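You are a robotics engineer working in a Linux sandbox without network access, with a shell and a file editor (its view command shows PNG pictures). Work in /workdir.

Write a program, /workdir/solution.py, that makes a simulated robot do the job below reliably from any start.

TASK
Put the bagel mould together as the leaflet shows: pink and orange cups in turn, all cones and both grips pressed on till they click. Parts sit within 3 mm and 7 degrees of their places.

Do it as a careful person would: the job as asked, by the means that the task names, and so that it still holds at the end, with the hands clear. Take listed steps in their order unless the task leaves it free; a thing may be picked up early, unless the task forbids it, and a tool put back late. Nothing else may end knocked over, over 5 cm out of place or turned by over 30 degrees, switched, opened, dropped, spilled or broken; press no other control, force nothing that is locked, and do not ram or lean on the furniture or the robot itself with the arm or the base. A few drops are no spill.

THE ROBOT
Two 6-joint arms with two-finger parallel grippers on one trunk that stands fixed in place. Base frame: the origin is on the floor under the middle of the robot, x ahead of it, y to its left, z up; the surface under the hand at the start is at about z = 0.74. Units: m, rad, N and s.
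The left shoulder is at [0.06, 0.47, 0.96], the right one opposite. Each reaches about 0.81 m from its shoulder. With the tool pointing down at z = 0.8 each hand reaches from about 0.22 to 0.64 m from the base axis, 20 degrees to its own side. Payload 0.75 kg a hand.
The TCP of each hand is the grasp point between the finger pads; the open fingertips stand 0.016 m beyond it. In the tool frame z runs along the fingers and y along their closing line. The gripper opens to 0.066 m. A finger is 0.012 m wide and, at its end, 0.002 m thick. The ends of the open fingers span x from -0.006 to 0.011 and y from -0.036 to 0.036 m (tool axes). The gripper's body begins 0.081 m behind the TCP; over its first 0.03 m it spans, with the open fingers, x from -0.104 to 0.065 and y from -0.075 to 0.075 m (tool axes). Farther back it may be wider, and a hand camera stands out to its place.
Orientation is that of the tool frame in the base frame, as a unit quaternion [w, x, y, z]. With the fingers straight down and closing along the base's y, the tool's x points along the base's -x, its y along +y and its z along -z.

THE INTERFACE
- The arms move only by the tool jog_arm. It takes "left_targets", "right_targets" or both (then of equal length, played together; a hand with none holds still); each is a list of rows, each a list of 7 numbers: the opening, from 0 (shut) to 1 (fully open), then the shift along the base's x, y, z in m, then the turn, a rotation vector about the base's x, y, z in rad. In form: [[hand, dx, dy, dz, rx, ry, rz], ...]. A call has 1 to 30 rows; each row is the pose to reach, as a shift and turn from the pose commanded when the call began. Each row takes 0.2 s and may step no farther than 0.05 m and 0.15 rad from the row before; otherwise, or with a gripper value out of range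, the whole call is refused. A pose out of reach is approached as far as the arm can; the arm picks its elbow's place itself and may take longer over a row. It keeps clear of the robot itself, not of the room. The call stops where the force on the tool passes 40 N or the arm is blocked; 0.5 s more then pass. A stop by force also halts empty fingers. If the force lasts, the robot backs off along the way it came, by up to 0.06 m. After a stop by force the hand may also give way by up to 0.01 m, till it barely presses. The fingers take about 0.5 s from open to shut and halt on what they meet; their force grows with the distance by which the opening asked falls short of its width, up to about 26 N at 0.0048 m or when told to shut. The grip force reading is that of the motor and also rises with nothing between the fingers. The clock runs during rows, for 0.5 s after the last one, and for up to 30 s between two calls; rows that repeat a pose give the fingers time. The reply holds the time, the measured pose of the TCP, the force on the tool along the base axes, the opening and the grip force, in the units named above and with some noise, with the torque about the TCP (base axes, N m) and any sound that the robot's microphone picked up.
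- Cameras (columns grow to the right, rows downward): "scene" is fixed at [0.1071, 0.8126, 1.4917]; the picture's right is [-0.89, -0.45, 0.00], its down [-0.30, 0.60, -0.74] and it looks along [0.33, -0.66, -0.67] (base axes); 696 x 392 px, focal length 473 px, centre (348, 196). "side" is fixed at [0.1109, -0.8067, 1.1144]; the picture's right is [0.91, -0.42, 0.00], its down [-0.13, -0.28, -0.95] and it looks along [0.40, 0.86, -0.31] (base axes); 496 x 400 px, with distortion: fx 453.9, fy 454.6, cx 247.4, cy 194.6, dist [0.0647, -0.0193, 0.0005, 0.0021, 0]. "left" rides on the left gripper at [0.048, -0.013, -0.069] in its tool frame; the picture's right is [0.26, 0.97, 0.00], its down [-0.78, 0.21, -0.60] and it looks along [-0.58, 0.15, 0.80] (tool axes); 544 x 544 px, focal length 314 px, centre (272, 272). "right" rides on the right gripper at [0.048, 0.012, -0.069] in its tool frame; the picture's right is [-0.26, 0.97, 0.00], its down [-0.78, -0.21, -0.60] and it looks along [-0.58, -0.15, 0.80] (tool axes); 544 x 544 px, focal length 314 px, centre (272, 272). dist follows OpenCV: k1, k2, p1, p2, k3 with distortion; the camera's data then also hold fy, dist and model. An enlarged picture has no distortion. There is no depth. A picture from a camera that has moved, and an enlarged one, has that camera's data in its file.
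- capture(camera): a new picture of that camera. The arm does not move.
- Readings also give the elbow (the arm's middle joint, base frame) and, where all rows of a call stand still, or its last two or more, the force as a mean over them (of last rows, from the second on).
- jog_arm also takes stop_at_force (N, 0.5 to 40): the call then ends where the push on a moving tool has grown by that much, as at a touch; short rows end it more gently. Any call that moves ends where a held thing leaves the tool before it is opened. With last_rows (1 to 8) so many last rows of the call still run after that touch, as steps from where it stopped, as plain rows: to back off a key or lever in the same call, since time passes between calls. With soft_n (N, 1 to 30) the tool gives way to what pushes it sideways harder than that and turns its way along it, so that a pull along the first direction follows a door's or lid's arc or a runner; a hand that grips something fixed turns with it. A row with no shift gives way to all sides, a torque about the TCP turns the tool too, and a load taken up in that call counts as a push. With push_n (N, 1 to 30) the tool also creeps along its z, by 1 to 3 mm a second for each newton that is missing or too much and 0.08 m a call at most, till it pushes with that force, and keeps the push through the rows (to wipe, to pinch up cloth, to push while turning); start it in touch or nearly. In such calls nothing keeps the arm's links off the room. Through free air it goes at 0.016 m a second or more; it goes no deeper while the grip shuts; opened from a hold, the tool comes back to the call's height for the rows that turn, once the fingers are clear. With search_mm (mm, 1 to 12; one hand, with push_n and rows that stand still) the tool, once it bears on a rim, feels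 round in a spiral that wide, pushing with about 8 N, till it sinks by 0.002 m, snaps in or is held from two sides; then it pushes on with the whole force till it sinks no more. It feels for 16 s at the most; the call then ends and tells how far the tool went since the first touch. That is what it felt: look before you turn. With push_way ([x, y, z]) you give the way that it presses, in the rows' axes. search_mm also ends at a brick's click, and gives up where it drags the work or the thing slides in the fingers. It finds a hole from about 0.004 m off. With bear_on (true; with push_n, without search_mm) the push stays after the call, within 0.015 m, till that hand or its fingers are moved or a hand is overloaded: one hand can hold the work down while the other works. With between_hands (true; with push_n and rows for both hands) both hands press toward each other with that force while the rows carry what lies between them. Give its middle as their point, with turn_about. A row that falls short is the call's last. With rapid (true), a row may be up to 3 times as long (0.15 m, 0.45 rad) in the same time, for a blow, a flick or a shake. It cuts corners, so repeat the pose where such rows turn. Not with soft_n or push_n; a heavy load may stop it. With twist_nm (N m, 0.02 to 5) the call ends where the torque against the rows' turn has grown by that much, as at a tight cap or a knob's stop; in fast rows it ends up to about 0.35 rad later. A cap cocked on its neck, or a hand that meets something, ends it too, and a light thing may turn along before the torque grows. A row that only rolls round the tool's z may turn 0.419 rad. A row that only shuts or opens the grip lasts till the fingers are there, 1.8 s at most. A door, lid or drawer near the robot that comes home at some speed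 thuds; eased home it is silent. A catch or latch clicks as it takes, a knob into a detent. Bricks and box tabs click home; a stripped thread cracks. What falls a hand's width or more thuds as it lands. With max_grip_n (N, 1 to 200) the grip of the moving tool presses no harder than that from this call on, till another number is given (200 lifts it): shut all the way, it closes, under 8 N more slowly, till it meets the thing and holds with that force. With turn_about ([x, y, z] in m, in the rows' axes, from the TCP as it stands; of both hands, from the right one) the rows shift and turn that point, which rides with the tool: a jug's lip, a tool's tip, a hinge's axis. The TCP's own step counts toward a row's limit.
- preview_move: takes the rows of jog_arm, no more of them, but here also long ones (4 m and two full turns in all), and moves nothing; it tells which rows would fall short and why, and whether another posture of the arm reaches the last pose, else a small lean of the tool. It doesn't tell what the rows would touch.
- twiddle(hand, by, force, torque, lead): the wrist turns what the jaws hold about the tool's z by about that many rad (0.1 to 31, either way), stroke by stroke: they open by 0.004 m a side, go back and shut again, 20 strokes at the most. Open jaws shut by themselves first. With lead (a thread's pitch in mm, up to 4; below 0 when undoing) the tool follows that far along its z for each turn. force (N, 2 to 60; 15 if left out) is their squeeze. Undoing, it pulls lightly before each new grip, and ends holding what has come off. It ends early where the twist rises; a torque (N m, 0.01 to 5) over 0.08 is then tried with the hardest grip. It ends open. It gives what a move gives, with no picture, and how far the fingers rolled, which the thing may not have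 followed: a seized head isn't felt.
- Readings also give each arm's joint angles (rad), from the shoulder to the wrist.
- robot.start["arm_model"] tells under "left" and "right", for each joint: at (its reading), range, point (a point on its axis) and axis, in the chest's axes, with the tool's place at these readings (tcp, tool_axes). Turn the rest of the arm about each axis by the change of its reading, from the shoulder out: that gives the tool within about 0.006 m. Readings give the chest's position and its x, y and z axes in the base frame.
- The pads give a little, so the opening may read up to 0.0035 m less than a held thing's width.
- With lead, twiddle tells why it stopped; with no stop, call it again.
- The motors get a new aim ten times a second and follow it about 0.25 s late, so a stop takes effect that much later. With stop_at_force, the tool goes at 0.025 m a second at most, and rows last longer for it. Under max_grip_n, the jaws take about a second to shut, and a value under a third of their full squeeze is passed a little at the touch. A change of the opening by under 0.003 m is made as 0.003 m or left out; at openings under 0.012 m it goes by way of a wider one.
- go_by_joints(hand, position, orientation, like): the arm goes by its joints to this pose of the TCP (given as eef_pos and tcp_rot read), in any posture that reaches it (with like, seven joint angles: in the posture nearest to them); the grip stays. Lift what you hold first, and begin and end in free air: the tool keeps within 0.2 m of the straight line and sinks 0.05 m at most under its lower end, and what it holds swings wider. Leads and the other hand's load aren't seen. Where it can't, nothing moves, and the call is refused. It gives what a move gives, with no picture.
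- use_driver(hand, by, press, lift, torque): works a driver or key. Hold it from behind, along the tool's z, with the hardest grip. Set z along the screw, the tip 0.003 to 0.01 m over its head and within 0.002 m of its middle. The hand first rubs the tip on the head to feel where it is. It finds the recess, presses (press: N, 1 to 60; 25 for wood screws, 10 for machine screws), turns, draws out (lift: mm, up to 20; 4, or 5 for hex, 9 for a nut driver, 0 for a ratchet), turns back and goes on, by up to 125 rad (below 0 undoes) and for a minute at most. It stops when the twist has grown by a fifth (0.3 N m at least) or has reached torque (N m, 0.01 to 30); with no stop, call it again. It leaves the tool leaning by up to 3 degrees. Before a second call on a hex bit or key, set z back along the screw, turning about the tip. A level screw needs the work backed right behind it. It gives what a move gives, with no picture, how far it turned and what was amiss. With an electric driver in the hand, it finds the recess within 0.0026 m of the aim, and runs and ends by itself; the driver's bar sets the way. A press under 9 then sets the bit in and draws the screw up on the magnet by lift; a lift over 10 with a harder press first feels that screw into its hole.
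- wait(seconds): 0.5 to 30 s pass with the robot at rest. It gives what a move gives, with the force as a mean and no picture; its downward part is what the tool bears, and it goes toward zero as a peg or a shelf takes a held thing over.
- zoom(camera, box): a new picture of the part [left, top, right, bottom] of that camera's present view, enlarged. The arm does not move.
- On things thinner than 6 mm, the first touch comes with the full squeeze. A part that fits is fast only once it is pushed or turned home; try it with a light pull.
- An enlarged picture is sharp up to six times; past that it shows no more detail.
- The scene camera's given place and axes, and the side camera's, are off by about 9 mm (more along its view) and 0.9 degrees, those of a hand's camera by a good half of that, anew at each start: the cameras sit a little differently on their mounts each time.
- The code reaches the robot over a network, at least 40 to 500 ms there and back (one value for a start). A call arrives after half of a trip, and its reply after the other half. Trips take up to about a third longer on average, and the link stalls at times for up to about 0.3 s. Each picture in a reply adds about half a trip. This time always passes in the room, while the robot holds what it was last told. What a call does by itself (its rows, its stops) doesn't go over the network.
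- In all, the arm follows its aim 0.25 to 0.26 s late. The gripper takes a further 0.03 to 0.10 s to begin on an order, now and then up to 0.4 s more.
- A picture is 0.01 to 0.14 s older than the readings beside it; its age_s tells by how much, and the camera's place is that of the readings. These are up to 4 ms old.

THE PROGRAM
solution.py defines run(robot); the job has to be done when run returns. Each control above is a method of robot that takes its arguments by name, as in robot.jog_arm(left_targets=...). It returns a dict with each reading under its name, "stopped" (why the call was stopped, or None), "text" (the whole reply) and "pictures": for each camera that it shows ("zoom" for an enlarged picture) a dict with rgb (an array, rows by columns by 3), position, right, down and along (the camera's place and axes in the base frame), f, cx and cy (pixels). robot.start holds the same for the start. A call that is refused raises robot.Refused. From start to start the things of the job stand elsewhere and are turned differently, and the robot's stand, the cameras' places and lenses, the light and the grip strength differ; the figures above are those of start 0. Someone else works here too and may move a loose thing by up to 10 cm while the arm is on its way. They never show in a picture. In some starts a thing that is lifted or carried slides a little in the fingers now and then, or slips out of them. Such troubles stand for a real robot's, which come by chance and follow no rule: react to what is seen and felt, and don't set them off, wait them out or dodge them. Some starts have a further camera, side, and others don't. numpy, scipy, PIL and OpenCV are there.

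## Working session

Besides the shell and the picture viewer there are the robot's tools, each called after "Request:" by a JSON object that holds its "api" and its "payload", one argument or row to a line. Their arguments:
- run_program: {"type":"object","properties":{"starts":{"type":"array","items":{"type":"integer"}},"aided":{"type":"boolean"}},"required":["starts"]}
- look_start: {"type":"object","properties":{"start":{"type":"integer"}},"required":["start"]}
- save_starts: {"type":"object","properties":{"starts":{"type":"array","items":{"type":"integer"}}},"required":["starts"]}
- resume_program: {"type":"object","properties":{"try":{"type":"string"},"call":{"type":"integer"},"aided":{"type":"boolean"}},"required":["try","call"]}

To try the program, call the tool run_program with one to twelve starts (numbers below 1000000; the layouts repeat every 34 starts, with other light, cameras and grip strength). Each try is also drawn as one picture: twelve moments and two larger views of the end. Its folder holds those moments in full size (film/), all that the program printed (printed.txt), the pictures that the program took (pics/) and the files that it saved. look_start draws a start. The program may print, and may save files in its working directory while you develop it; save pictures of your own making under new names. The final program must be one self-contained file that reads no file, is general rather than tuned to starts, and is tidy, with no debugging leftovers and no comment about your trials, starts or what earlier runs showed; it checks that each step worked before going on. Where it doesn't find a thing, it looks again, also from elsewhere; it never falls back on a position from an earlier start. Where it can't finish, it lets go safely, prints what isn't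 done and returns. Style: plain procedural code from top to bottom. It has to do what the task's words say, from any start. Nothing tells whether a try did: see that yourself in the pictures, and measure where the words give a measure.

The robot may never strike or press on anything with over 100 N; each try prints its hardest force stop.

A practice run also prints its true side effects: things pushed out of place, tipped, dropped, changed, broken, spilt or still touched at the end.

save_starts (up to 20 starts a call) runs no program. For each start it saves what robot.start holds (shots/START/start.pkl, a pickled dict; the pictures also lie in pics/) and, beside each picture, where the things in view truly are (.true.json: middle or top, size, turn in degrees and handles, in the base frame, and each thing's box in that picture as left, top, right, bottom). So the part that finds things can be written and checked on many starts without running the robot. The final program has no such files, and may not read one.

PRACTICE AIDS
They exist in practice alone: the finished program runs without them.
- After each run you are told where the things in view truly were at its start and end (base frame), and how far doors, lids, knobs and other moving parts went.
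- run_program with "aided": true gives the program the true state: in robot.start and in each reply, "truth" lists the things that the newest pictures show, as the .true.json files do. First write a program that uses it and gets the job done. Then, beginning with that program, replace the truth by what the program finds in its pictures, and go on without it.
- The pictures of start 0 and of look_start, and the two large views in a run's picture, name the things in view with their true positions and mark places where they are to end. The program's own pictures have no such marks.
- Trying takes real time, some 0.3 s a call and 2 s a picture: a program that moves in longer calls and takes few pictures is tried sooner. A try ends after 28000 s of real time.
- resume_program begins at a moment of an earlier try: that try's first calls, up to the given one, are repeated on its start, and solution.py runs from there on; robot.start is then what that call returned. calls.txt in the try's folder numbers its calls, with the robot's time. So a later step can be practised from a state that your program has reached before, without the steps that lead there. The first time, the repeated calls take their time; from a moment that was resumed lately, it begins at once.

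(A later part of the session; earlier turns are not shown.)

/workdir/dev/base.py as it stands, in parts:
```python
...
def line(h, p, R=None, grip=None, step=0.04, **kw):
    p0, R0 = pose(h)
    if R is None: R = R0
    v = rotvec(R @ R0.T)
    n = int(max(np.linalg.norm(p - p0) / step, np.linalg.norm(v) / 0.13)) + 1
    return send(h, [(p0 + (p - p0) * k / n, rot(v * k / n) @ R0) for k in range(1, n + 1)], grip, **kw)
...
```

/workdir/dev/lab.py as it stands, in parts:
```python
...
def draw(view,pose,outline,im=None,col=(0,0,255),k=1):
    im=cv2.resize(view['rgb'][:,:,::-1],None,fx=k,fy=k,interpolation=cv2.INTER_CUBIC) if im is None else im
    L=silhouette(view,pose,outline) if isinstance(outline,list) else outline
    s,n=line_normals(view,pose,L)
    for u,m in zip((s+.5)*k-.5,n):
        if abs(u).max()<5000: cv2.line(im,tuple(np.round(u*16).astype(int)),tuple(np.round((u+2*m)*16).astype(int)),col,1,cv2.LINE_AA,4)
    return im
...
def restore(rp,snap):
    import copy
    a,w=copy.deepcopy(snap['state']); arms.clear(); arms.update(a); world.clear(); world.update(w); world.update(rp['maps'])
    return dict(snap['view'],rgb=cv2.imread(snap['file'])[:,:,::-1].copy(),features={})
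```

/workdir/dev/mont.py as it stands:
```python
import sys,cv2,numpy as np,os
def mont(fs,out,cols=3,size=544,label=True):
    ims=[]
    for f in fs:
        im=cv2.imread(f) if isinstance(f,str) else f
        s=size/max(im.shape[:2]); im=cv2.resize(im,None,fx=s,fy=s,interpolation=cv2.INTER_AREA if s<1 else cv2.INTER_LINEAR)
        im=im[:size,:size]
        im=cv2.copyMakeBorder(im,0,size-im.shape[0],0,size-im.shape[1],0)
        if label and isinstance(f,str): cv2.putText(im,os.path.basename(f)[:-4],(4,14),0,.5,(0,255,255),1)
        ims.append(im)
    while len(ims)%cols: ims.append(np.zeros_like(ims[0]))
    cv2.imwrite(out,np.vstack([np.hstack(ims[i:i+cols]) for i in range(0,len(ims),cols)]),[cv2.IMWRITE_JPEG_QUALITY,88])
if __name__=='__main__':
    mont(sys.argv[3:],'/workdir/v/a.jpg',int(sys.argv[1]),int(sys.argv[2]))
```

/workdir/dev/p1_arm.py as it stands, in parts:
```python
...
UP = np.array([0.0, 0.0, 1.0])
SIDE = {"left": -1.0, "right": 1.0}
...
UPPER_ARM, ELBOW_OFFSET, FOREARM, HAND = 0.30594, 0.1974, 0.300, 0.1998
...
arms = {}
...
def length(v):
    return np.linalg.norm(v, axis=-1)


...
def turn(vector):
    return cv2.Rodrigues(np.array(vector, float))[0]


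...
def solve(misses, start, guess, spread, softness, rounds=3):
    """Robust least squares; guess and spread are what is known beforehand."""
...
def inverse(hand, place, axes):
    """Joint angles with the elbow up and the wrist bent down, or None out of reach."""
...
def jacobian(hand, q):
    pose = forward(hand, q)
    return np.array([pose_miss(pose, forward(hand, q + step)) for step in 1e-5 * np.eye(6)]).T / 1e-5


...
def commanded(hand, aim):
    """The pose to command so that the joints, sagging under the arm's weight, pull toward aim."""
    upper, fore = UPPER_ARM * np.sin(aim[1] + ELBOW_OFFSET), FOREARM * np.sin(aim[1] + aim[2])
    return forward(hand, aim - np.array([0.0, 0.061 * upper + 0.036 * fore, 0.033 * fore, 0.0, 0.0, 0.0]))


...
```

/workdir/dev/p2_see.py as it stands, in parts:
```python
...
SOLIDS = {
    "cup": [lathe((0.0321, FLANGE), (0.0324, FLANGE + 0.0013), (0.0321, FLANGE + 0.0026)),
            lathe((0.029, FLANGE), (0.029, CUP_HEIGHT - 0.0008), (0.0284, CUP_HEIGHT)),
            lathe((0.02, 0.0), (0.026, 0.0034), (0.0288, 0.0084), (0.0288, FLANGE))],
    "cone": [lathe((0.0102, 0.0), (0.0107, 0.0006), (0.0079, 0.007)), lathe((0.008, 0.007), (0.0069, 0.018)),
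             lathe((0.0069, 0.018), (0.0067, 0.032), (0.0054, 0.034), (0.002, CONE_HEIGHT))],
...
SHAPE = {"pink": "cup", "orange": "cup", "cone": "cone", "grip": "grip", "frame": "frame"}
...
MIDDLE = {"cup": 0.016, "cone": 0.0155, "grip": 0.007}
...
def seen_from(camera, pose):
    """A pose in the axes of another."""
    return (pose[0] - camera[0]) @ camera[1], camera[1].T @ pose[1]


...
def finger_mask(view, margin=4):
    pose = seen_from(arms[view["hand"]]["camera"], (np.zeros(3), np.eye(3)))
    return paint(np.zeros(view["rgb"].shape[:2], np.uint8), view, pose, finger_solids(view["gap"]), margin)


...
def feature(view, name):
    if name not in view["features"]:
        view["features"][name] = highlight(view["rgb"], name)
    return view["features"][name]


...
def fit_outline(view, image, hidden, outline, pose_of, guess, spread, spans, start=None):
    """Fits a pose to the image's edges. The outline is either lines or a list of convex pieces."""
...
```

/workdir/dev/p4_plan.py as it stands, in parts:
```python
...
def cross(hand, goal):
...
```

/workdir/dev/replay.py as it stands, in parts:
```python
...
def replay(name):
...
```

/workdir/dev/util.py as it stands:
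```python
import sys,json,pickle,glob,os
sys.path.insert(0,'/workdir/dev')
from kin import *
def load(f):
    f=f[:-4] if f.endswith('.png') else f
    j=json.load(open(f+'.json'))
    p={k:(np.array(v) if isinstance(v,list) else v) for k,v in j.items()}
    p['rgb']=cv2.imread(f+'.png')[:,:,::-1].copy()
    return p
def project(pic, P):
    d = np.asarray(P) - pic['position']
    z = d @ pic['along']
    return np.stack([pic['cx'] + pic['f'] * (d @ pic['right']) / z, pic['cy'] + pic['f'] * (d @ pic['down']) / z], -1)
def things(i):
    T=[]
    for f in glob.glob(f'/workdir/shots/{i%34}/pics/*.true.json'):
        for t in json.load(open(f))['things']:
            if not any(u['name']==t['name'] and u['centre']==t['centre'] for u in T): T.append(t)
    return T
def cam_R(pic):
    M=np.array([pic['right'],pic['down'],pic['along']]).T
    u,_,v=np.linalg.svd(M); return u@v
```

View /workdir/v/a.jpg

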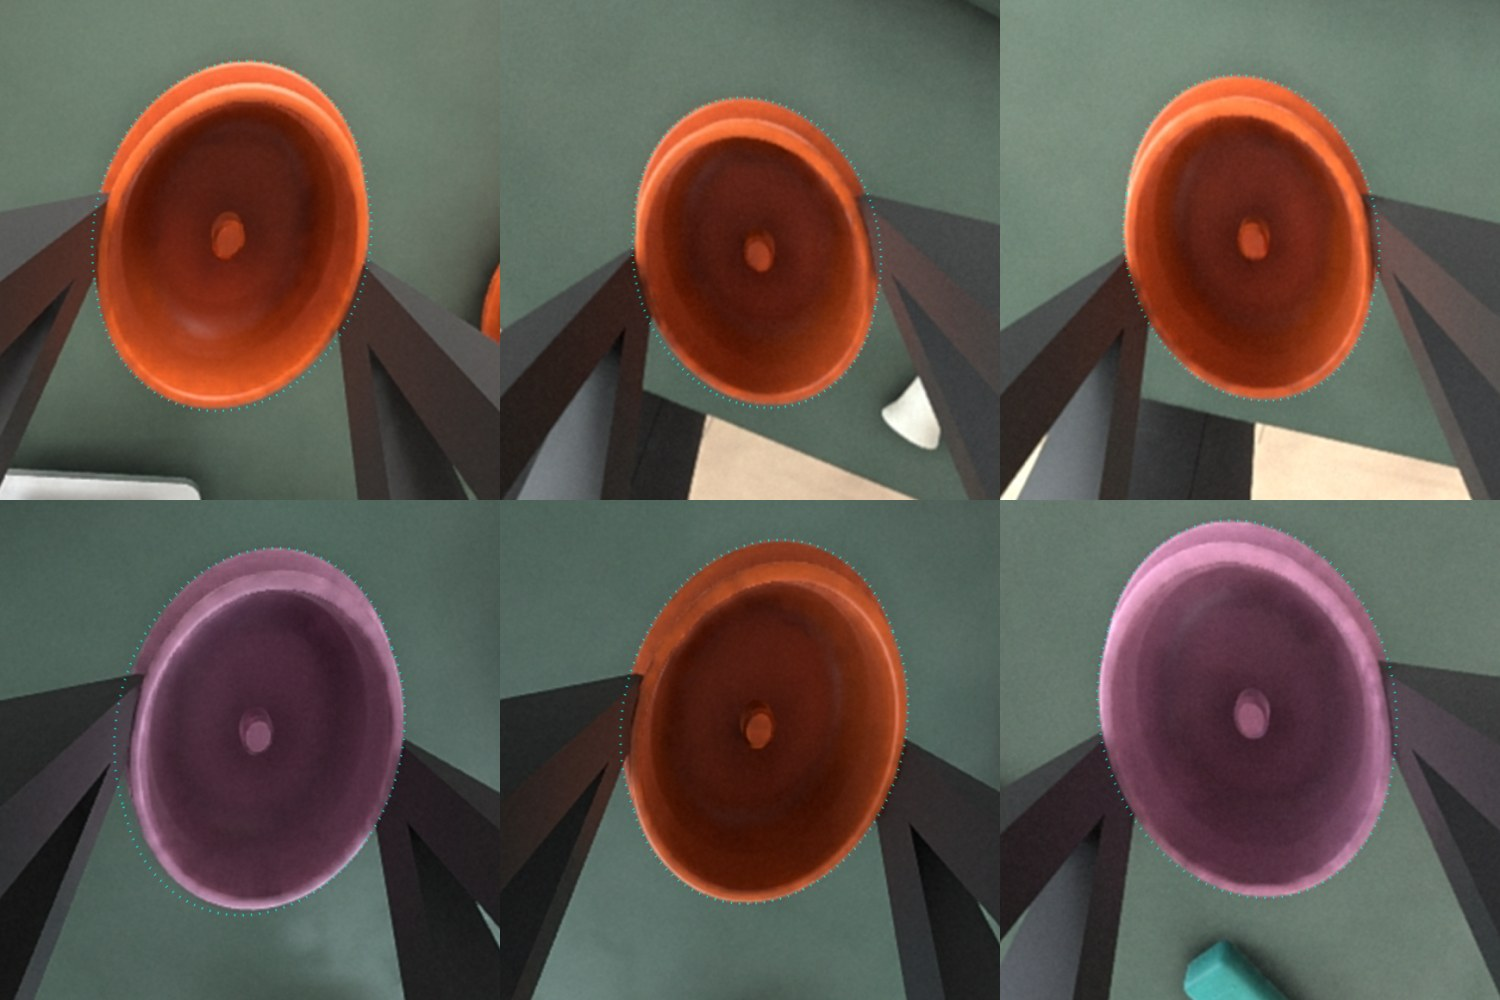

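```bash
cd /workdir/dev; cat > h2.py <<'E'
exec(open('lab.py').read())
# true commanded pose per call -> commanded joints; compare with the readings
from scipy.spatial.transform import Rotation as Ro
def track(name):
    L=pickle.load(open(f'/workdir/runs/{name}/log.pkl','rb')); st=pickle.load(open(f'/workdir/runs/{name}/start.pkl','rb'))
    q={h:np.delete(st[h+'_joint angles'],2) for h in SIDE}; P={h:commanded(h,q[h]) for h in SIDE}; out=[]
    for i,(n,kw,r) in enumerate(L):
        if n!='jog_arm': continue
        for h in SIDE:
            q1=np.delete(r[h+'_joint angles'],2)
            if h+'_targets' in kw:
                row=np.array(kw[h+'_targets'][-1]); P[h]=(P[h][0]+row[1:4],turn(row[4:])@P[h][1]); c=inverse(h,*P[h])
                if r['stopped']: return out
                u,f=UPPER_ARM*np.sin(c[1]+ELBOW_OFFSET),FOREARM*np.sin(c[1]+c[2]); aim=c+np.array([0,.061*u+.036*f,.033*f,0,0,0])
                out.append((i+1,h,q[h],q1,aim,len(kw[h+'_targets'])))
            q[h]=q1
    return out
if __name__=='__main__':
  o=track('009_start12')
  for i,h,q0,q1,aim,n in o:
    if 46<=i<=53 or 66<i<73: print(i,h[0],n,'moved',np.round((q1-q0)*1e3),'aim-q',np.round((aim-q1)*1e3,1))
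  for n in (12,6,3,27,18,30):
    o=track('009_start%d'%n)
    for h in SIDE:
        A=np.array([(q1-q0,aim-q1) for i,hh,q0,q1,aim,k in o if hh==h and 44<i<140 and abs(q1-q0).max()<.1])
        if len(A)<8: continue
        s=''
        for j in range(6):
            p=A[A[:,0,j]>.002,1,j]*1e3; m=A[A[:,0,j]<-.002,1,j]*1e3
            s+=' | %5.1f±%.1f %5.1f±%.1f'%(np.median(p),np.std(p),np.median(m),np.std(m))
        print(n,h[0],len(A),s)
E
timeout 500 python3 h2.py 2>&1 | grep -v Warn
```

```text
  return _methods._mean(a, axis=axis, dtype=dtype,
  ret = ret.dtype.type(ret / rcount)
  ret = _var(a, axis=axis, dtype=dtype, out=out, ddof=ddof,
  arrmean = um.true_divide(arrmean, div, out=arrmean,
  ret = ret.dtype.type(ret / rcount)
46 l 12 moved [ 204.  619.  -68. -204. -318. -686.] aim-q [ 4.4 18.6 -4.4  5.2  3.8 -6.4]
48 l 5 moved [  7.  56.  37.  -2. -75.  26.] aim-q [ 1.2 18.8  2.8  3.5  5.2 -2.5]
49 l 3 moved [ -5.   2. -18.  -1.   2.  -2.] aim-q [-1.3 -3.  -1.   1.   3.1 -2.4]
50 l 3 moved [ 0. 10.  9. -2.  7. -3.] aim-q [ 3.3 10.4  9.4  7.   8.8 -3.9]
51 l 3 moved [  3. -14.  -4.   0.  -2.   7.] aim-q [  1.5 -23.7  -1.9   4.9   0.8  -4.1]
52 l 3 moved [ 0.  4.  7. -4. -5.  0.] aim-q [ -1.8  15.2   1.2   9.    7.3 -11.9]
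53 l 3 moved [  0.  43.   0.  -7. -35.  10.] aim-q [-2.7 11.2 -0.4  7.3 -4.  -6.8]
67 l 5 moved [  9.  72.  28.  -7. -68.  28.] aim-q [ -1.9  10.5   4.8   9.6   4.  -12.2]
68 l 3 moved [ -3.   0. -16.   5.   0.  -7.] aim-q [ -1.8  -9.   -4.6   4.6   7.3 -10. ]
69 l 3 moved [-4.  0.  2. -1. 10. -2.] aim-q [ 0.2 -9.   5.4  7.   7.  -8. ]
70 l 2 moved [0. 0. 0. 0. 0. 0.] aim-q [ 4.1 -9.  -0.5  7.9 -0.8 -5.7]
71 l 2 moved [ 7.  0. -2. -4. -7.  4.] aim-q [ 1.1 -8.9  1.5 11.9  5.4 -9.7]
72 l 4 moved [ -3.  31.  25.  -7. -52.   7.] aim-q [-4.4 14.1  1.3  8.4  3.7 -4.3]
12 l 62  |   0.3±2.3  -3.5±2.1 |  12.8±4.9 -26.3±3.7 |   4.4±4.9  -1.7±4.1 |   7.2±2.1   7.0±2.7 |   9.3±5.1   3.7±3.2 |  -6.5±5.0  -5.0±3.5
6 r 62  | -11.1±5.8 -15.6±5.4 | 280.6±47.4 179.5±25.5 | -58.8±45.9 -72.5±80.6 |  33.9±27.1  44.2±9.4 | -112.3±64.0 -150.5±59.6 | -68.2±18.2 -58.7±33.7
3 l 54  |   3.2±2.4   1.0±0.8 |  12.1±4.3 -30.5±8.4 |   8.0±6.0  -3.1±5.4 |  -6.2±6.0  -8.3±5.1 |   7.9±5.7  -0.8±6.0 |  10.2±7.8   5.6±6.2
27 l 17  |   6.7±2.4   2.0±0.0 |   4.4±1.2   nan±nan |   9.3±2.2   1.3±3.6 |   5.1±3.8  -0.1±2.3 |  -0.2±1.7  -7.1±3.9 |  10.3±1.7   6.8±5.8
27 r 32  |   6.4±2.3   4.2±1.8 |  11.4±3.7 -28.9±1.9 |   7.8±3.9  -3.8±4.3 | -12.3±3.7 -12.8±2.3 |   2.2±4.4   0.7±3.4 |  15.5±2.9  16.0±6.0
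18 l 65  |   0.1±2.2  -2.4±1.8 |  14.7±3.4 -23.8±2.1 |   1.1±6.0 -11.5±4.3 |  10.6±3.9   7.7±4.2 |  12.3±5.3   7.8±5.2 |  -8.4±5.6 -10.2±4.7
30 l 64  |   2.4±1.5   2.3±1.8 |   7.7±3.7 -32.7±7.2 |  15.6±4.0   8.3±7.1 |   0.6±3.6  -3.4±3.8 |  -4.0±5.1  -6.3±5.2 |   9.7±4.0   1.7±2.8
```

```bash
cd /workdir/dev; cat > h3.py <<'E'
src=open('h2.py').read().split("if __name__")[0]; exec(src)
D=[]
for n in (12,3,27,18,30):
    o=track('009_start%d'%n)
    for a,b in zip(o,o[1:]):
        if a[1]==b[1] and 44<b[0]<140 and b[0]-a[0]<3 and abs(b[3]-b[2]).max()<.09 and abs(a[3]-a[2]).max()>.001: D.append((a[3]-a[2],b[3]-b[2],b[4]-a[4]))
D=np.array(D)*1e3; print(len(D))
for j in range(6):
    p,m,c=D[:,0,j],D[:,1,j],D[:,2,j]; s=''
    for nm,k in (('++',(p>2)&(m>2)),('--',(p<-2)&(m<-2)),('-+',(p<-2)&(m>2)),('+-',(p>2)&(m<-2)),('0',(abs(m)<2))):
        r=(c-m)[k]; s+=' | %s n%3d %5.1f±%.1f'%(nm,k.sum(),r.mean() if k.any() else 0,r.std() if k.any() else 0)
    print(j,s)
img=np.full((600,1500,3),255,np.uint8)
for j in range(6):
    ox,oy=250+500*(j%3),150+300*(j//3); cv2.line(img,(ox-240,oy),(ox+240,oy),(0,0,0)); cv2.line(img,(ox,oy-140),(ox,oy+140),(0,0,0)); cv2.line(img,(ox-200,oy+120),(ox+200,oy-120),(180,180,180))
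    for p,m,c in D[:,:,j]:
        if abs(c)<48: cv2.circle(img,(int(ox+c*5),int(oy-np.clip(m,-48,48)*3+np.random.uniform(-1,1))),2,(0,0,255) if p>2 else (255,0,0) if p<-2 else (0,160,0),-1)
cv2.imwrite('/workdir/v/a.jpg',img)
E
timeout 500 python3 h3.py 2>&1 | grep -v Warn
```

```text
283
0  | ++ n 10  -1.7±1.2 | -- n  8   2.4±0.9 | -+ n 21   2.2±2.7 | +- n 22  -1.9±2.4 | 0 n194  -0.0±1.9
1  | ++ n 76  -1.3±5.0 | -- n 16   2.7±1.9 | -+ n 31  32.4±15.5 | +- n  4 -35.1±11.0 | 0 n111  -4.0±11.6
2  | ++ n 45  -2.6±3.8 | -- n 19   3.2±5.6 | -+ n 63  10.1±5.1 | +- n 43  -7.7±6.3 | 0 n 83  -0.2±5.7
3  | ++ n 49  -2.7±3.8 | -- n 40   2.0±3.6 | -+ n 35   1.4±4.1 | +- n 39  -0.3±3.4 | 0 n 86   0.2±2.8
4  | ++ n 22   0.0±4.2 | -- n 92   1.6±5.2 | -+ n 28   1.3±4.3 | +- n 45  -6.1±5.3 | 0 n 70   0.6±3.0
5  | ++ n 39  -2.7±4.1 | -- n 47   2.8±4.4 | -+ n 33   2.1±6.0 | +- n 41  -3.6±4.9 | 0 n 86  -0.4±2.9
```

View /workdir/v/a.jpg

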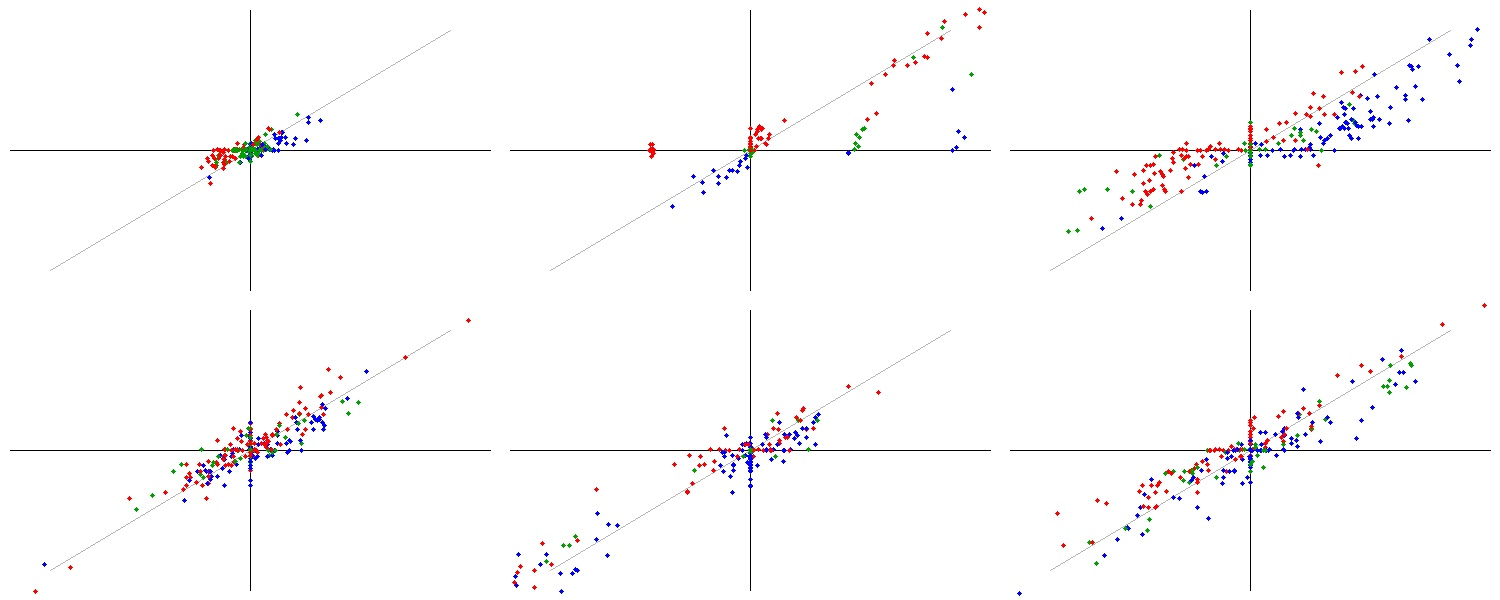

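```bash
cd /workdir/dev; cat > h4.py <<'E'
import sys,os,glob,pickle,numpy as np,cv2
np.set_printoptions(linewidth=200,suppress=True,precision=1)
def drives(name):
    cache='/tmp/dr_%s.pkl'%name
    if os.path.exists(cache): return pickle.load(open(cache,'rb'))
    d='/workdir/runs/'+name; src=open(d+'/solution.py').read().split('LIMIT_S=')[0]; G={}; exec(compile(src,'sol','exec'),G); G['note']=lambda *a:None; G['print']=lambda *a:None
    L=pickle.load(open(d+'/log.pkl','rb')); fs=[f for f in sorted(glob.glob(d+'/pics/*.png'),key=lambda f:int(os.path.basename(f).split('_')[0])) if not os.path.basename(f).startswith('000')]; st=dict(i=0,p=0)
    class R:
        class Refused(Exception): pass
        start=pickle.load(open(d+'/start.pkl','rb'))
        def __getattr__(s,name):
            def g(**kw):
                r=dict(L[st['i']][2]); st['i']+=1
                if name in('capture','zoom'):
                    c=list(r['pictures'])[0]; r['pictures']={c:dict(r['pictures'][c],rgb=cv2.imread(fs[st['p']])[:,:,::-1].copy())}; st['p']+=1
                return r
            return g
    out=[]; dr=G['drive']
    def drive(hand,w,pace=1.0):
        a=G['arms'][hand]; q0=a['q']; r=dr(hand,w,pace); out.append(dict(call=st['i'],hand=hand,q0=q0,last=w[-2] if len(w)>1 else q0,goal=w[-1],q1=a['q'],by=sys._getframe(1).f_code.co_name,f=G['link']['reply'][hand+'_force'])); return r
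    G['drive']=drive
    try: G['run'](R())
    except IndexError: pass
    pickle.dump(out,open(cache,'wb')); return out
if __name__=='__main__':
  X=[]
  for n in sys.argv[1:]:
    o=drives(n)
    X+=[(a['q1']-a['last'],b['goal']-b['q0'],b['q1']-b['goal']) for a,b in zip(o,o[1:]) if a['hand']==b['hand'] and b['by'] in('settle','reach') and b['last'] is b['q0'] and abs(b['f'][2])<3.5 and abs(b['goal']-b['q0']).max()<.12]
  X=np.array(X)*1e3; print(len(X))
  for j in range(6):
    p,s,e=X[:,0,j],X[:,1,j],X[:,2,j]; A=np.c_[np.ones(len(p)),np.clip(s/3,-1,1),np.clip(s/30,-1,1),np.clip(p/3,-1,1),np.clip(p/30,-1,1)]
    k=np.linalg.lstsq(A,e,rcond=None)[0]; print(j,'const,step,bigstep,prev,bigprev',k,'rms %.1f -> %.1f'%(np.sqrt((e**2).mean()),(e-A@k).std()))
E
(timeout 500 python3 h4.py 009_start{12,6,3} >/dev/null & timeout 500 python3 h4.py 009_start{27,18,30} >/dev/null; wait); python3 h4.py 009_start{12,6,3,27,18,30}; for n in 12 6 27; do python3 h4.py 009_start$n | sed -n '3,4p;6p'; done
```

```text
332
0 const,step,bigstep,prev,bigprev [ 0.  -0.3  4.5  0.4 -1.2] rms 1.6 -> 1.5
1 const,step,bigstep,prev,bigprev [-0.1  1.5 -3.8 -0.4  1. ] rms 5.7 -> 5.4
2 const,step,bigstep,prev,bigprev [-0.2  3.4  0.9 -0.4 -2. ] rms 5.9 -> 4.7
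3 const,step,bigstep,prev,bigprev [ 0.4  1.5 -2.3  0.5 -2.1] rms 4.3 -> 4.2
4 const,step,bigstep,prev,bigprev [ 0.   0.3 -1.3 -0.2 -0.2] rms 5.5 -> 5.5
5 const,step,bigstep,prev,bigprev [-0.1  1.2 -1.7  0.3  0.3] rms 5.2 -> 5.1
1 const,step,bigstep,prev,bigprev [ 0.5  0.8 -2.1 -1.9  1.5] rms 4.1 -> 3.9
2 const,step,bigstep,prev,bigprev [-0.1  3.6  2.8  2.1 -7.2] rms 8.1 -> 6.2
4 const,step,bigstep,prev,bigprev [-1.6  1.2 -5.   1.3 -3.7] rms 5.0 -> 4.6
1 const,step,bigstep,prev,bigprev [ -0.3   2.6 -12.8   0.3   1.5] rms 13.3 -> 11.2
2 const,step,bigstep,prev,bigprev [ 0.6  4.3 -5.4 -1.9  3.2] rms 4.5 -> 3.8
4 const,step,bigstep,prev,bigprev [ 2.1  1.3 -3.8 -3.6  7.4] rms 10.1 -> 9.3
1 const,step,bigstep,prev,bigprev [ 0.1  1.1 -2.   1.7 -2.3] rms 3.0 -> 2.8
2 const,step,bigstep,prev,bigprev [-0.2  4.3 -6.9 -1.4  0.6] rms 5.5 -> 4.6
4 const,step,bigstep,prev,bigprev [ 0.2 -1.   2.  -2.7  1.8] rms 4.2 -> 3.9
```

```bash
cd /workdir/dev; cat > h5.py <<'E'
src=open('h2.py').read().split("if __name__")[0]; exec(src)
L=pickle.load(open('/workdir/runs/009_start18/log.pkl','rb'))
q={}
for i,(n,kw,r) in enumerate(L):
    if n!='jog_arm': continue
    q1={h:np.delete(r[h+'_joint angles'],2) for h in SIDE}
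    if 47<i<85:
        h='left'; rows=np.array(kw[h+'_targets']); c=np.linalg.solve(jacobian(h,q[h]),rows[-1,1:])
        print(i+1,len(rows),'t%.1f'%r['time_s'],'cmd',np.round(c*1e3),'moved',np.round((q1[h]-q[h])*1e3),'idle',np.round((q1['right']-q['right'])*1e3))
    q=q1
E
python3 h5.py
```

```text
49 5 t134.4 cmd [ -1.  47.  49.  -8. -72.  27.] moved [  2.  49.  35. -11. -75.  30.] idle [0. 0. 0. 0. 0. 0.]
50 3 t135.8 cmd [ -1. -21. -19.   1.   3. -10.] moved [  0.   0. -10.   4.   4. -10.] idle [ 0. -2.  0.  0.  2.  0.]
51 3 t137.2 cmd [-2. 22. 11.  1.  7.  4.] moved [0. 5. 1. 2. 5. 0.] idle [0. 0. 2. 0. 0. 0.]
52 3 t138.5 cmd [  1. -21. -12.  -3.  -0.   1.] moved [ 0.  0. -3. -4.  2.  1.] idle [0. 0. 0. 0. 0. 0.]
53 4 t140.1 cmd [ -1.  52.  24.  -5. -50.  12.] moved [  0.  30.  10.  -3. -44.   7.] idle [0. 0. 0. 0. 0. 0.]
54 1 t142.0 cmd [-0.  0.  0. -0. -0. -0.] moved [ 0.  2.  7. -5. -7.  9.] idle [-2. -2.  0.  0.  0.  0.]
55 1 t143.2 cmd [-0.  0.  0. -0. -0. -0.] moved [ 0.  0.  0.  0. -2.  0.] idle [0. 0. 0. 0. 0. 0.]
56 6 t145.2 cmd [   2. -145.    1.   15.   92.  -24.] moved [  0. -91. -17.  12. 105. -17.] idle [0. 0. 0. 0. 0. 0.]
57 2 t146.6 cmd [ -2.  -2.  -7.   3.   8. -15.] moved [  0.  -3.  -2.   0.   0. -16.] idle [ 0. -2.  0.  0.  0.  0.]
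59 5 t148.9 cmd [  3.  94.  32.  -9. -70.  25.] moved [  0.  54.  18.   0. -63.  14.] idle [0. 0. 0. 0. 0. 0.]
60 3 t150.3 cmd [ -1. -21. -16.  -3.   0.   4.] moved [ 2.  0. -9. -4. -2.  3.] idle [0. 0. 2. 0. 0. 0.]
61 3 t151.7 cmd [-1. 23. 13.  4. 10. -0.] moved [0. 1. 9. 2. 2. 4.] idle [0. 0. 0. 0. 0. 0.]
62 3 t153.1 cmd [  1. -21. -16.  -6.  -5.  -2.] moved [  0.   0. -14.  -2.   7.   0.] idle [ 0. -1.  0.  0.  0.  0.]
63 3 t154.5 cmd [-0. 24. 17.  4.  8. -3.] moved [ 0.  7.  7. -2.  4.  2.] idle [0. 0. 0. 0. 0. 0.]
64 3 t155.9 cmd [ -1.  29.   7.  -9. -55.  13.] moved [  0.  30.   3.  -5. -44.   8.] idle [0. 0. 0. 0. 0. 0.]
65 1 t158.3 cmd [-0.  0.  0. -0. -0. -0.] moved [ 0.  2.  2.  0. -3.  0.] idle [0. 0. 0. 0. 2. 0.]
66 1 t159.5 cmd [-0.  0.  0. -0. -0. -0.] moved [0. 2. 0. 0. 0. 0.] idle [0. 0. 0. 0. 0. 0.]
67 6 t161.5 cmd [   3. -143.   -4.   20.   98.  -33.] moved [  0. -91. -19.  11. 103. -26.] idle [ 0. -2.  0.  0.  0.  0.]
68 3 t163.0 cmd [-3. -5. 20.  4. -3. -2.] moved [ 0. -9. 10.  3. -2. -3.] idle [0. 0. 0. 0. 0. 0.]
70 5 t165.4 cmd [  0.  96.  10. -12. -72.  23.] moved [  0.  56.  12.  -5. -70.  10.] idle [0. 0. 0. 0. 0. 0.]
71 3 t166.8 cmd [ -0. -21. -12.  -0.   7.   6.] moved [ 0.  0. -3.  0.  5. 11.] idle [0. 0. 0. 0. 0. 0.]
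72 4 t168.4 cmd [  0.  58.  10.  -7. -43.   7.] moved [ -2.  40.   0.  -4. -40.   3.] idle [0. 0. 0. 0. 0. 0.]
73 1 t170.4 cmd [-0.  0.  0. -0. -0. -0.] moved [ 0.  0.  0. -6. -2.  5.] idle [ 0. -2.  0.  0.  0.  0.]
74 1 t171.6 cmd [-0.  0.  0. -0. -0. -0.] moved [0. 0. 0. 0. 0. 0.] idle [0. 0. 0. 0. 0. 0.]
75 6 t173.6 cmd [   1. -146.   -5.   14.   99.  -28.] moved [  0. -94. -19.  13. 109. -28.] idle [0. 0. 0. 0. 0. 0.]
76 3 t175.2 cmd [ 1.  1. 21.  2. -2.  3.] moved [ 3. -2.  8.  2.  0.  6.] idle [0. 0. 0. 0. 0. 0.]
78 5 t177.7 cmd [ -7.  98.   9. -12. -71.  12.] moved [ -3.  63.   9. -12. -67.  12.] idle [0. 0. 0. 0. 0. 0.]
79 3 t179.1 cmd [  5. -21. -19.   6.  10.  -2.] moved [  0.   0. -14.   5.   7.  -2.] idle [0. 0. 0. 0. 0. 0.]
80 3 t180.4 cmd [-3. 22. 19.  0.  4. -5.] moved [ 0.  0.  9.  0.  0. -7.] idle [0. 0. 0. 0. 0. 0.]
81 3 t181.8 cmd [ -0.  32.   7. -10. -51.  21.] moved [  0.  31.   9.  -8. -40.  23.] idle [ 0. -2.  0.  0.  0. -2.]
82 1 t183.7 cmd [-0.  0.  0. -0. -0. -0.] moved [  0.   2.   8.  -4. -12.   3.] idle [0. 0. 0. 0. 0. 0.]
83 1 t184.9 cmd [-0.  0.  0. -0. -0. -0.] moved [ 0.  0.  0. -2.  0.  0.] idle [0. 0. 0. 0. 0. 0.]
84 6 t186.9 cmd [   1. -145.    2.   15.   89.  -31.] moved [  0. -91. -21.  14. 106. -29.] idle [0. 0. 0. 0. 0. 0.]
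85 6 t189.1 cmd [-100. -122.  287. -109.   46.  235.] moved [-117. -108.  243. -101.   56.  202.] idle [0. 0. 0. 0. 0. 0.]
```

```bash
cd /workdir/dev; cat > h6.py <<'E'
exec(open('lab.py').read())
ims=[]; data=[]
for n in (12,6,3,27,18,30):
    rp=replay('009_start%d'%n); last=None
    for s in rp['snaps']:
        v=s['view']; a=s['state'][0][v['hand']]
        if a['held'] is None: last=None
        if a['held'] is None or SHAPE[a['held']['kind']]!='grip' or last: continue
        last=1
        v=restore(rp,s); arm=arms[v['hand']]; hold=arm['hold']; out=''
        for sp in (0.001,0.06):
            piv=hold[1][:,2]*.007
            f=lambda x:seen_from(arm['camera'],(hold[0]+x[:3]+piv-turn(x[3:])@piv,turn(x[3:])@hold[1]))
            r=fit_outline(v,feature(v,'grip'),finger_mask(v,3),SOLIDS['grip'],f,np.zeros(6),[.003,.0005,.002,.01,sp,.01],(14,9,5,3,2))
            out+=' | %.2f %s'%(r['share'],np.round(r['x']*1e3,1))
            if sp<.01: ims.append(draw(v,f(r['x']),SOLIDS['grip'],k=2,col=(0,0,255))[190:760,260:830])
        print(n,s['call'],v['hand'][0],'lean',arm['grasp']['style']['lean'],out)
mont(ims[:6],'/workdir/v/a.jpg',3,560)
E
timeout 500 python3 h6.py
```

```text
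12 139 r lean 0.25  | 0.64 [-0.8  0.7 -1.2  0.4 -0.1  0.2] | 0.83 [ -1.1   0.3   0.1   8.3 -71.1 -10.3]
12 176 r lean 0.0  | 0.70 [-0.4  0.4  0.6  0.4 -0.  -4.8] | 0.86 [ -0.3   0.4   1.5   0.5 -45.7  -5.2]
6 138 r lean 0.0  | 0.60 [-1.1  0.6  1.2  3.8 -0.  -5.3] | 0.79 [ -1.3   0.4   2.7   4.9 -49.9  -7.9]
6 192 r lean 0.25  | 0.71 [-1.   0.5 -0.3  5.2 -0.  -4.1] | 0.92 [ -1.6   0.5   1.1   5.3 -62.1  -3.8]
3 136 r lean 0.25  | 0.72 [-0.4  0.1 -0.2  2.5 -0.  -1.1] | 0.73 [ -0.6   0.    0.3   3.4 -20.   -4.9]
3 157 l lean -0.8  | 0.79 [ 1.1 -0.2 -0.5  1.8 -0.  -2.3] | 0.85 [  0.1  -0.1   1.7   2.1 -50.4  -2.3]
3 194 r lean 0.25  | 0.71 [-0.4 -0.  -0.4  2.3 -0.   0.5] | 0.76 [ -0.6  -0.2   0.4   5.6 -40.2  -6.9]
3 212 l lean -0.8  | 0.78 [ 1.9 -0.2 -0.8  0.2 -0.   3.8] | 0.84 [  0.9  -0.1   1.3   0.6 -51.2   3.8]
3 232 l lean 0.0  | 0.66 [ 0.9 -0.3 -0.9 -3.1 -0.   3. ] | 0.68 [  0.9  -0.1  -0.4  -4.1 -29.7   9.7]
3 248 l lean 0.0  | 0.61 [ 0.9 -0.2 -0.7 -2.9 -0.  -2.2] | 0.71 [  0.9   0.   -0.1  -5.4 -48.6  10.6]
3 267 l lean 0.25  | 0.72 [-0.3 -0.5 -0.4 -2.7 -0.  -0.2] | 0.72 [ -0.4  -0.3   0.2  -4.2 -29.5   6.5]
27 170 r lean 0.0  | 0.65 [-0.9  0.2  0.3  5.2 -0.  -7.4] | 0.84 [ -0.9   0.2   1.8   6.1 -62.8  -8.3]
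27 205 r lean 0.0  | 0.63 [-0.7  0.4  0.3  5.  -0.  -3.2] | 0.82 [ -0.7   0.2   0.9   5.7 -47.2 -11.1]
27 221 r lean 0.25  | 0.71 [-0.8  0.5 -0.   3.1 -0.   2. ] | 0.88 [ -1.    0.2   1.1   6.9 -59.3  -8. ]
27 238 l lean 0.25  | 0.58 [ 0.2 -0.4  1.3 -1.6 -0.   8.4] | 0.78 [ -0.2  -0.    2.6   0.3 -65.7   3.4]
27 253 l lean 0.25  | 0.64 [-0.8 -0.2  0.6 -2.1 -0.  11.3] | 0.85 [ -1.2  -0.3   2.   -2.  -72.2   9.9]
27 268 l lean 0.25  | 0.64 [-1.  -0.2  1.2 -1.2 -0.   7.7] | 0.87 [ -1.5  -0.3   2.6  -1.6 -70.2   7.6]
18 151 r lean -0.3  | 0.80 [ 0.8 -0.4  2.2  2.2 -0.  -6.2] | 0.79 [  0.6  -0.4   1.2   1.4 -47.5  -7.6]
18 238 r lean 0.25  | 0.64 [-0.5  0.4 -1.7  4.  -0.1  0.3] | 0.89 [ -0.8   0.1  -0.6   6.7 -61.5  -7.8]
18 258 l lean 0.25  | 0.73 [-0.5 -0.5  0.2 -3.2 -0.  -1.3] | 0.83 [ -1.   -0.1   1.7  -8.1 -61.2  10.3]
30 148 r lean 0.62  | 0.70 [ 0.4  0.2 -1.9  1.3  0.   0.7] | 0.70 [ 0.4  0.2 -1.9  1.1  1.6  1. ]
30 181 r lean 0.62  | 0.69 [ 0.5  0.2 -1.9  1.5  0.   1.4] | 0.69 [ 0.4  0.2 -1.9  0.9  4.4  2.1]
30 197 r lean 0.62  | 0.70 [ 1.   0.1 -2.   5.4  0.  -4.4] | 0.72 [ 0.9  0.1 -1.9  3.  20.1 -1.3]
30 212 r lean 0.62  | 0.70 [ 0.4  0.1 -1.6  4.1  0.  -2.7] | 0.70 [ 0.3  0.1 -1.5  2.5 13.9 -0.6]
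30 228 r lean -0.3  | 0.61 [-0.2 -0.3 -1.6  1.  -0.  -1.8] | 0.84 [ -0.8  -0.6  -1.   -0.6 -43.7 -11.9]
```

View /workdir/v/a.jpg

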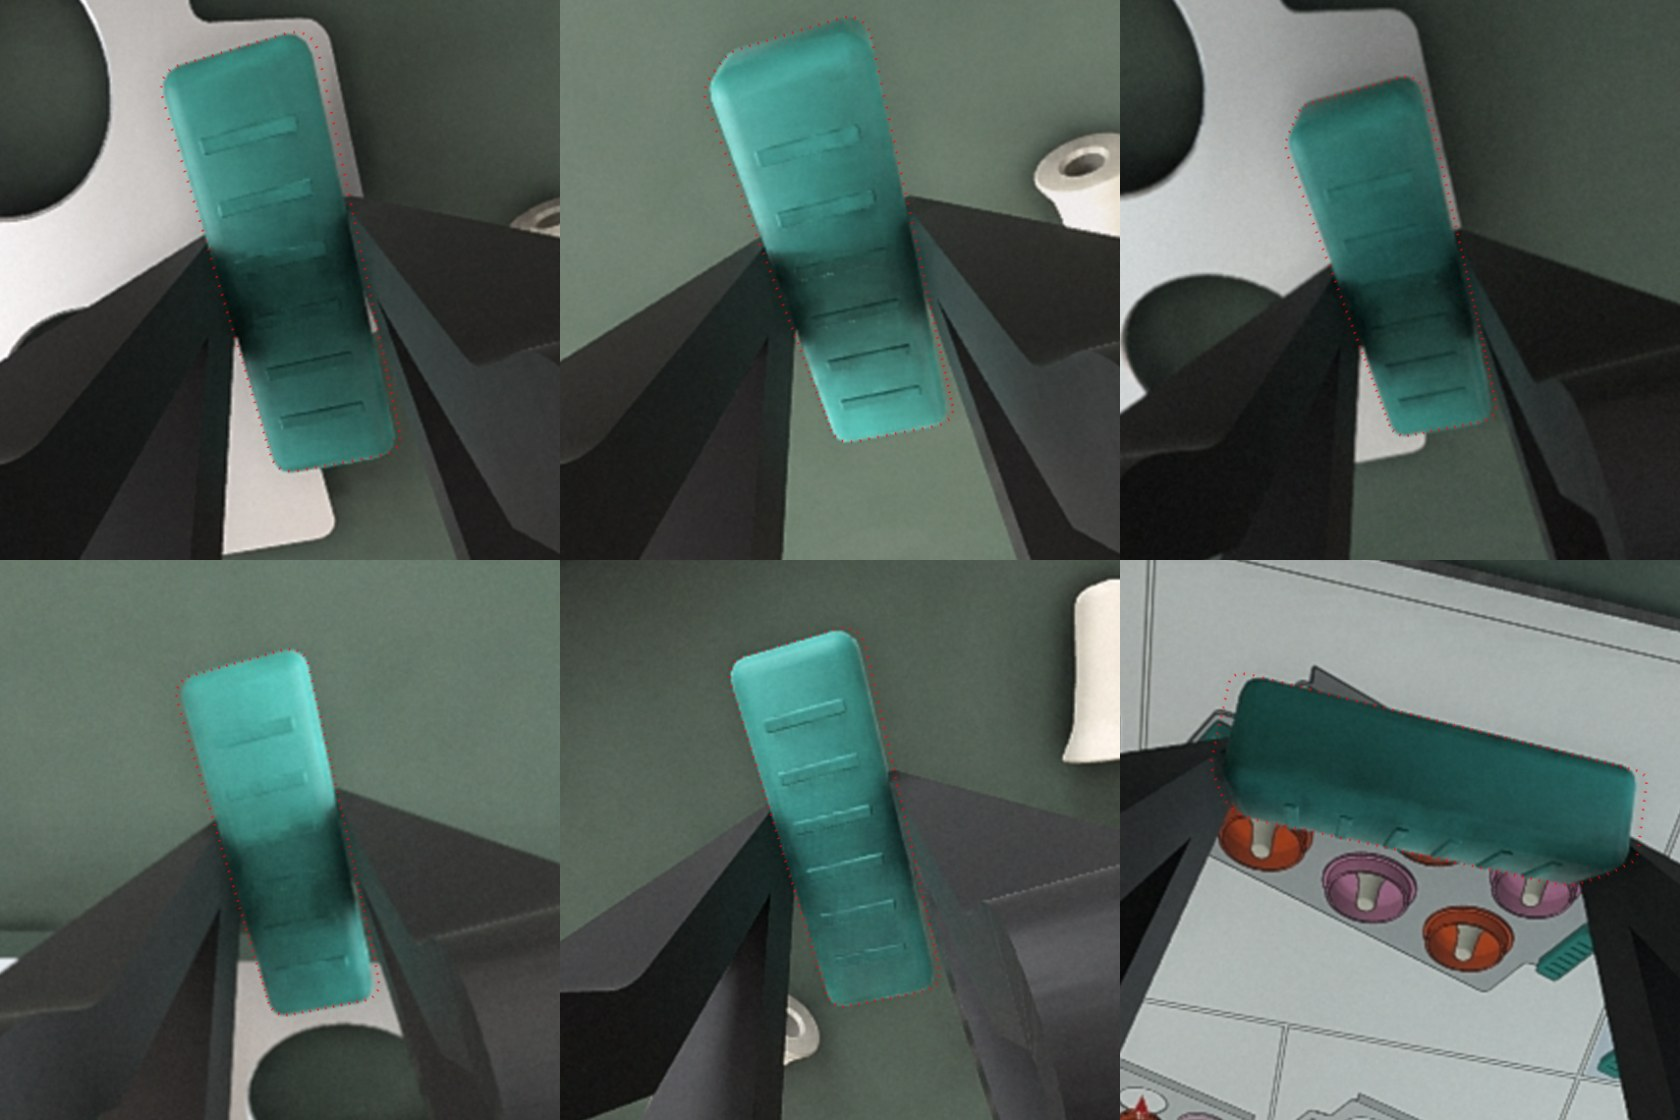

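```bash
cd /workdir/dev; cat > h7.py <<'E'
exec(open('lab.py').read())
def squash(P,hold,ey,ex,ez,zc):
    d=hold[1][1]*[1,1,0]; d/=length(d); n=np.cross(UP,d)
    return P-ey*np.outer(P@d,d)+ex*np.outer(P@n,n)+ez*np.outer(P[:,2]-zc,UP)
for shape in ('grip','cup'):
  res=[]
  for n in (12,6,3,27,18,30):
    rp=replay('009_start%d'%n); last=None
    for s in rp['snaps']:
        v=s['view']; a=s['state'][0][v['hand']]
        if a['held'] is None: last=None
        if a['held'] is None or SHAPE[a['held']['kind']]!=shape or last: continue
        last=1
        v=restore(rp,s); arm=arms[v['hand']]; hold=arm['hold']; w=arm['grasp']['style']['width']; e=(w-v['gap'])/w; row=[]
        for ky in (.6,.8,.9,1.,1.2):
          for kx in (0,.25,.5):
            for kz in (0,.5):
              piv=hold[1][:,2]*.007
              f=lambda x:seen_from(arm['camera'],(hold[0]+x[:3]+piv-turn(x[3:])@piv,turn(x[3:])@hold[1]))
              r=fit_outline(v,feature(v,shape),finger_mask(v,3),[squash(P,hold,ky*e,kx*e,kz*e,MIDDLE[shape]) for P in SOLIDS[shape]],f,np.zeros(6),[.003,.0005,.002,.01,.04,.01],(12,6,3,2))
              row.append(np.r_[ky,kx,kz,r['share'],r['x']*1e3])
        res.append(row)
  res=np.array(res); m=np.median(res,0); sd=res.std(0)
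  for i in np.argsort(-res[:,:,3].mean(0))[:10]: print(shape,m[i,:3],'%.2f'%res[:,i,3].mean(),np.round(m[i,4:],1),np.round(sd[i,4:],1))
E
timeout 550 python3 h7.py
```

```text
grip [0.6 0.  0. ] 0.94 [-0.4  0.1 -0.4 -1.  -0.6  0.5] [ 0.7  0.3  1.   2.9 14.   3.9]
grip [0.6 0.  0.5] 0.94 [-0.4  0.1 -0.2 -1.1  1.1  0.5] [ 0.7  0.3  1.   3.  10.9  3.8]
grip [0.8 0.  0. ] 0.92 [-0.2  0.  -0.9 -0.5 12.2  1.2] [ 0.7  0.3  0.9  3.2 16.7  4.9]
grip [0.6  0.25 0.  ] 0.92 [-0.9  0.1  0.4 -0.4 15.8  0.4] [ 0.8  0.3  0.9  3.  20.2  5.5]
grip [0.8 0.  0.5] 0.92 [-0.2  0.1 -0.7 -0.5 11.5  1.5] [ 0.7  0.3  0.9  3.3 13.9  4.9]
grip [0.6  0.25 0.5 ] 0.92 [-1.   0.   0.6 -0.3 16.1  1.4] [ 0.8  0.3  0.9  3.2 17.1  5.5]
grip [0.9 0.  0. ] 0.90 [-0.1 -0.  -1.1 -0.5 13.6  0.5] [ 0.7  0.3  0.9  3.2 18.3  5.6]
grip [0.9 0.  0.5] 0.89 [-0.2  0.  -0.9 -0.6 17.   0.7] [ 0.7  0.3  0.9  3.4 15.7  5.7]
grip [0.8  0.25 0.  ] 0.86 [-0.8 -0.  -0.  -0.6 26.1  1. ] [ 0.8  0.3  0.8  3.3 23.1  6.8]
grip [0.8  0.25 0.5 ] 0.86 [-0.9 -0.   0.2 -0.4 25.9  1.3] [ 0.8  0.3  0.8  3.4 20.3  6.9]
cup [0.9 0.  0. ] 0.80 [-1.1  0.   0.5  0.5 -5.2 -2.6] [ 0.7  0.2  0.6  2.3 18.2  6.1]
cup [0.9 0.  0.5] 0.77 [-1.1  0.   1.6  0.4  2.6 -1.5] [ 0.7  0.2  0.6  2.4 14.8  5.6]
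cup [0.8  0.25 0.  ] 0.76 [-3.5  0.1  4.5  0.9 -8.2 -1.8] [ 0.8  0.3  0.8  3.9 34.2  5.2]
cup [0.6 0.5 0. ] 0.74 [-6.   0.5  9.   0.3 -1.2  2.1] [ 0.8  0.8  1.4  4.7 32.2  3.7]
cup [1. 0. 0.] 0.74 [-0.6 -0.  -0.   0.4 -7.  -2.3] [ 0.8  0.3  0.7  3.  27.8  5. ]
cup [0.8  0.25 0.5 ] 0.72 [-3.6  0.1  5.7  1.1 -7.6 -0.6] [ 0.8  0.3  0.8  3.1 23.8  4.3]
cup [1.  0.  0.5] 0.70 [-0.8 -0.   1.2 -0.3 -3.7 -2.5] [ 0.8  0.3  0.6  3.1 20.4  5.3]
cup [0.6 0.5 0.5] 0.67 [-5.7  0.1  9.3 -1.1 -0.1  2.3] [ 1.4  0.9  1.8  3.8 27.   3. ]
cup [0.8 0.  0.5] 0.59 [-1.5  0.1  2.3  0.7  1.7 -0.6] [ 0.8  0.2  0.6  1.9 16.1  3. ]
cup [0.8 0.  0. ] 0.57 [-1.4  0.1  1.3  0.6 -7.6 -0.5] [ 0.7  0.1  0.6  1.9 17.   3.2]
```

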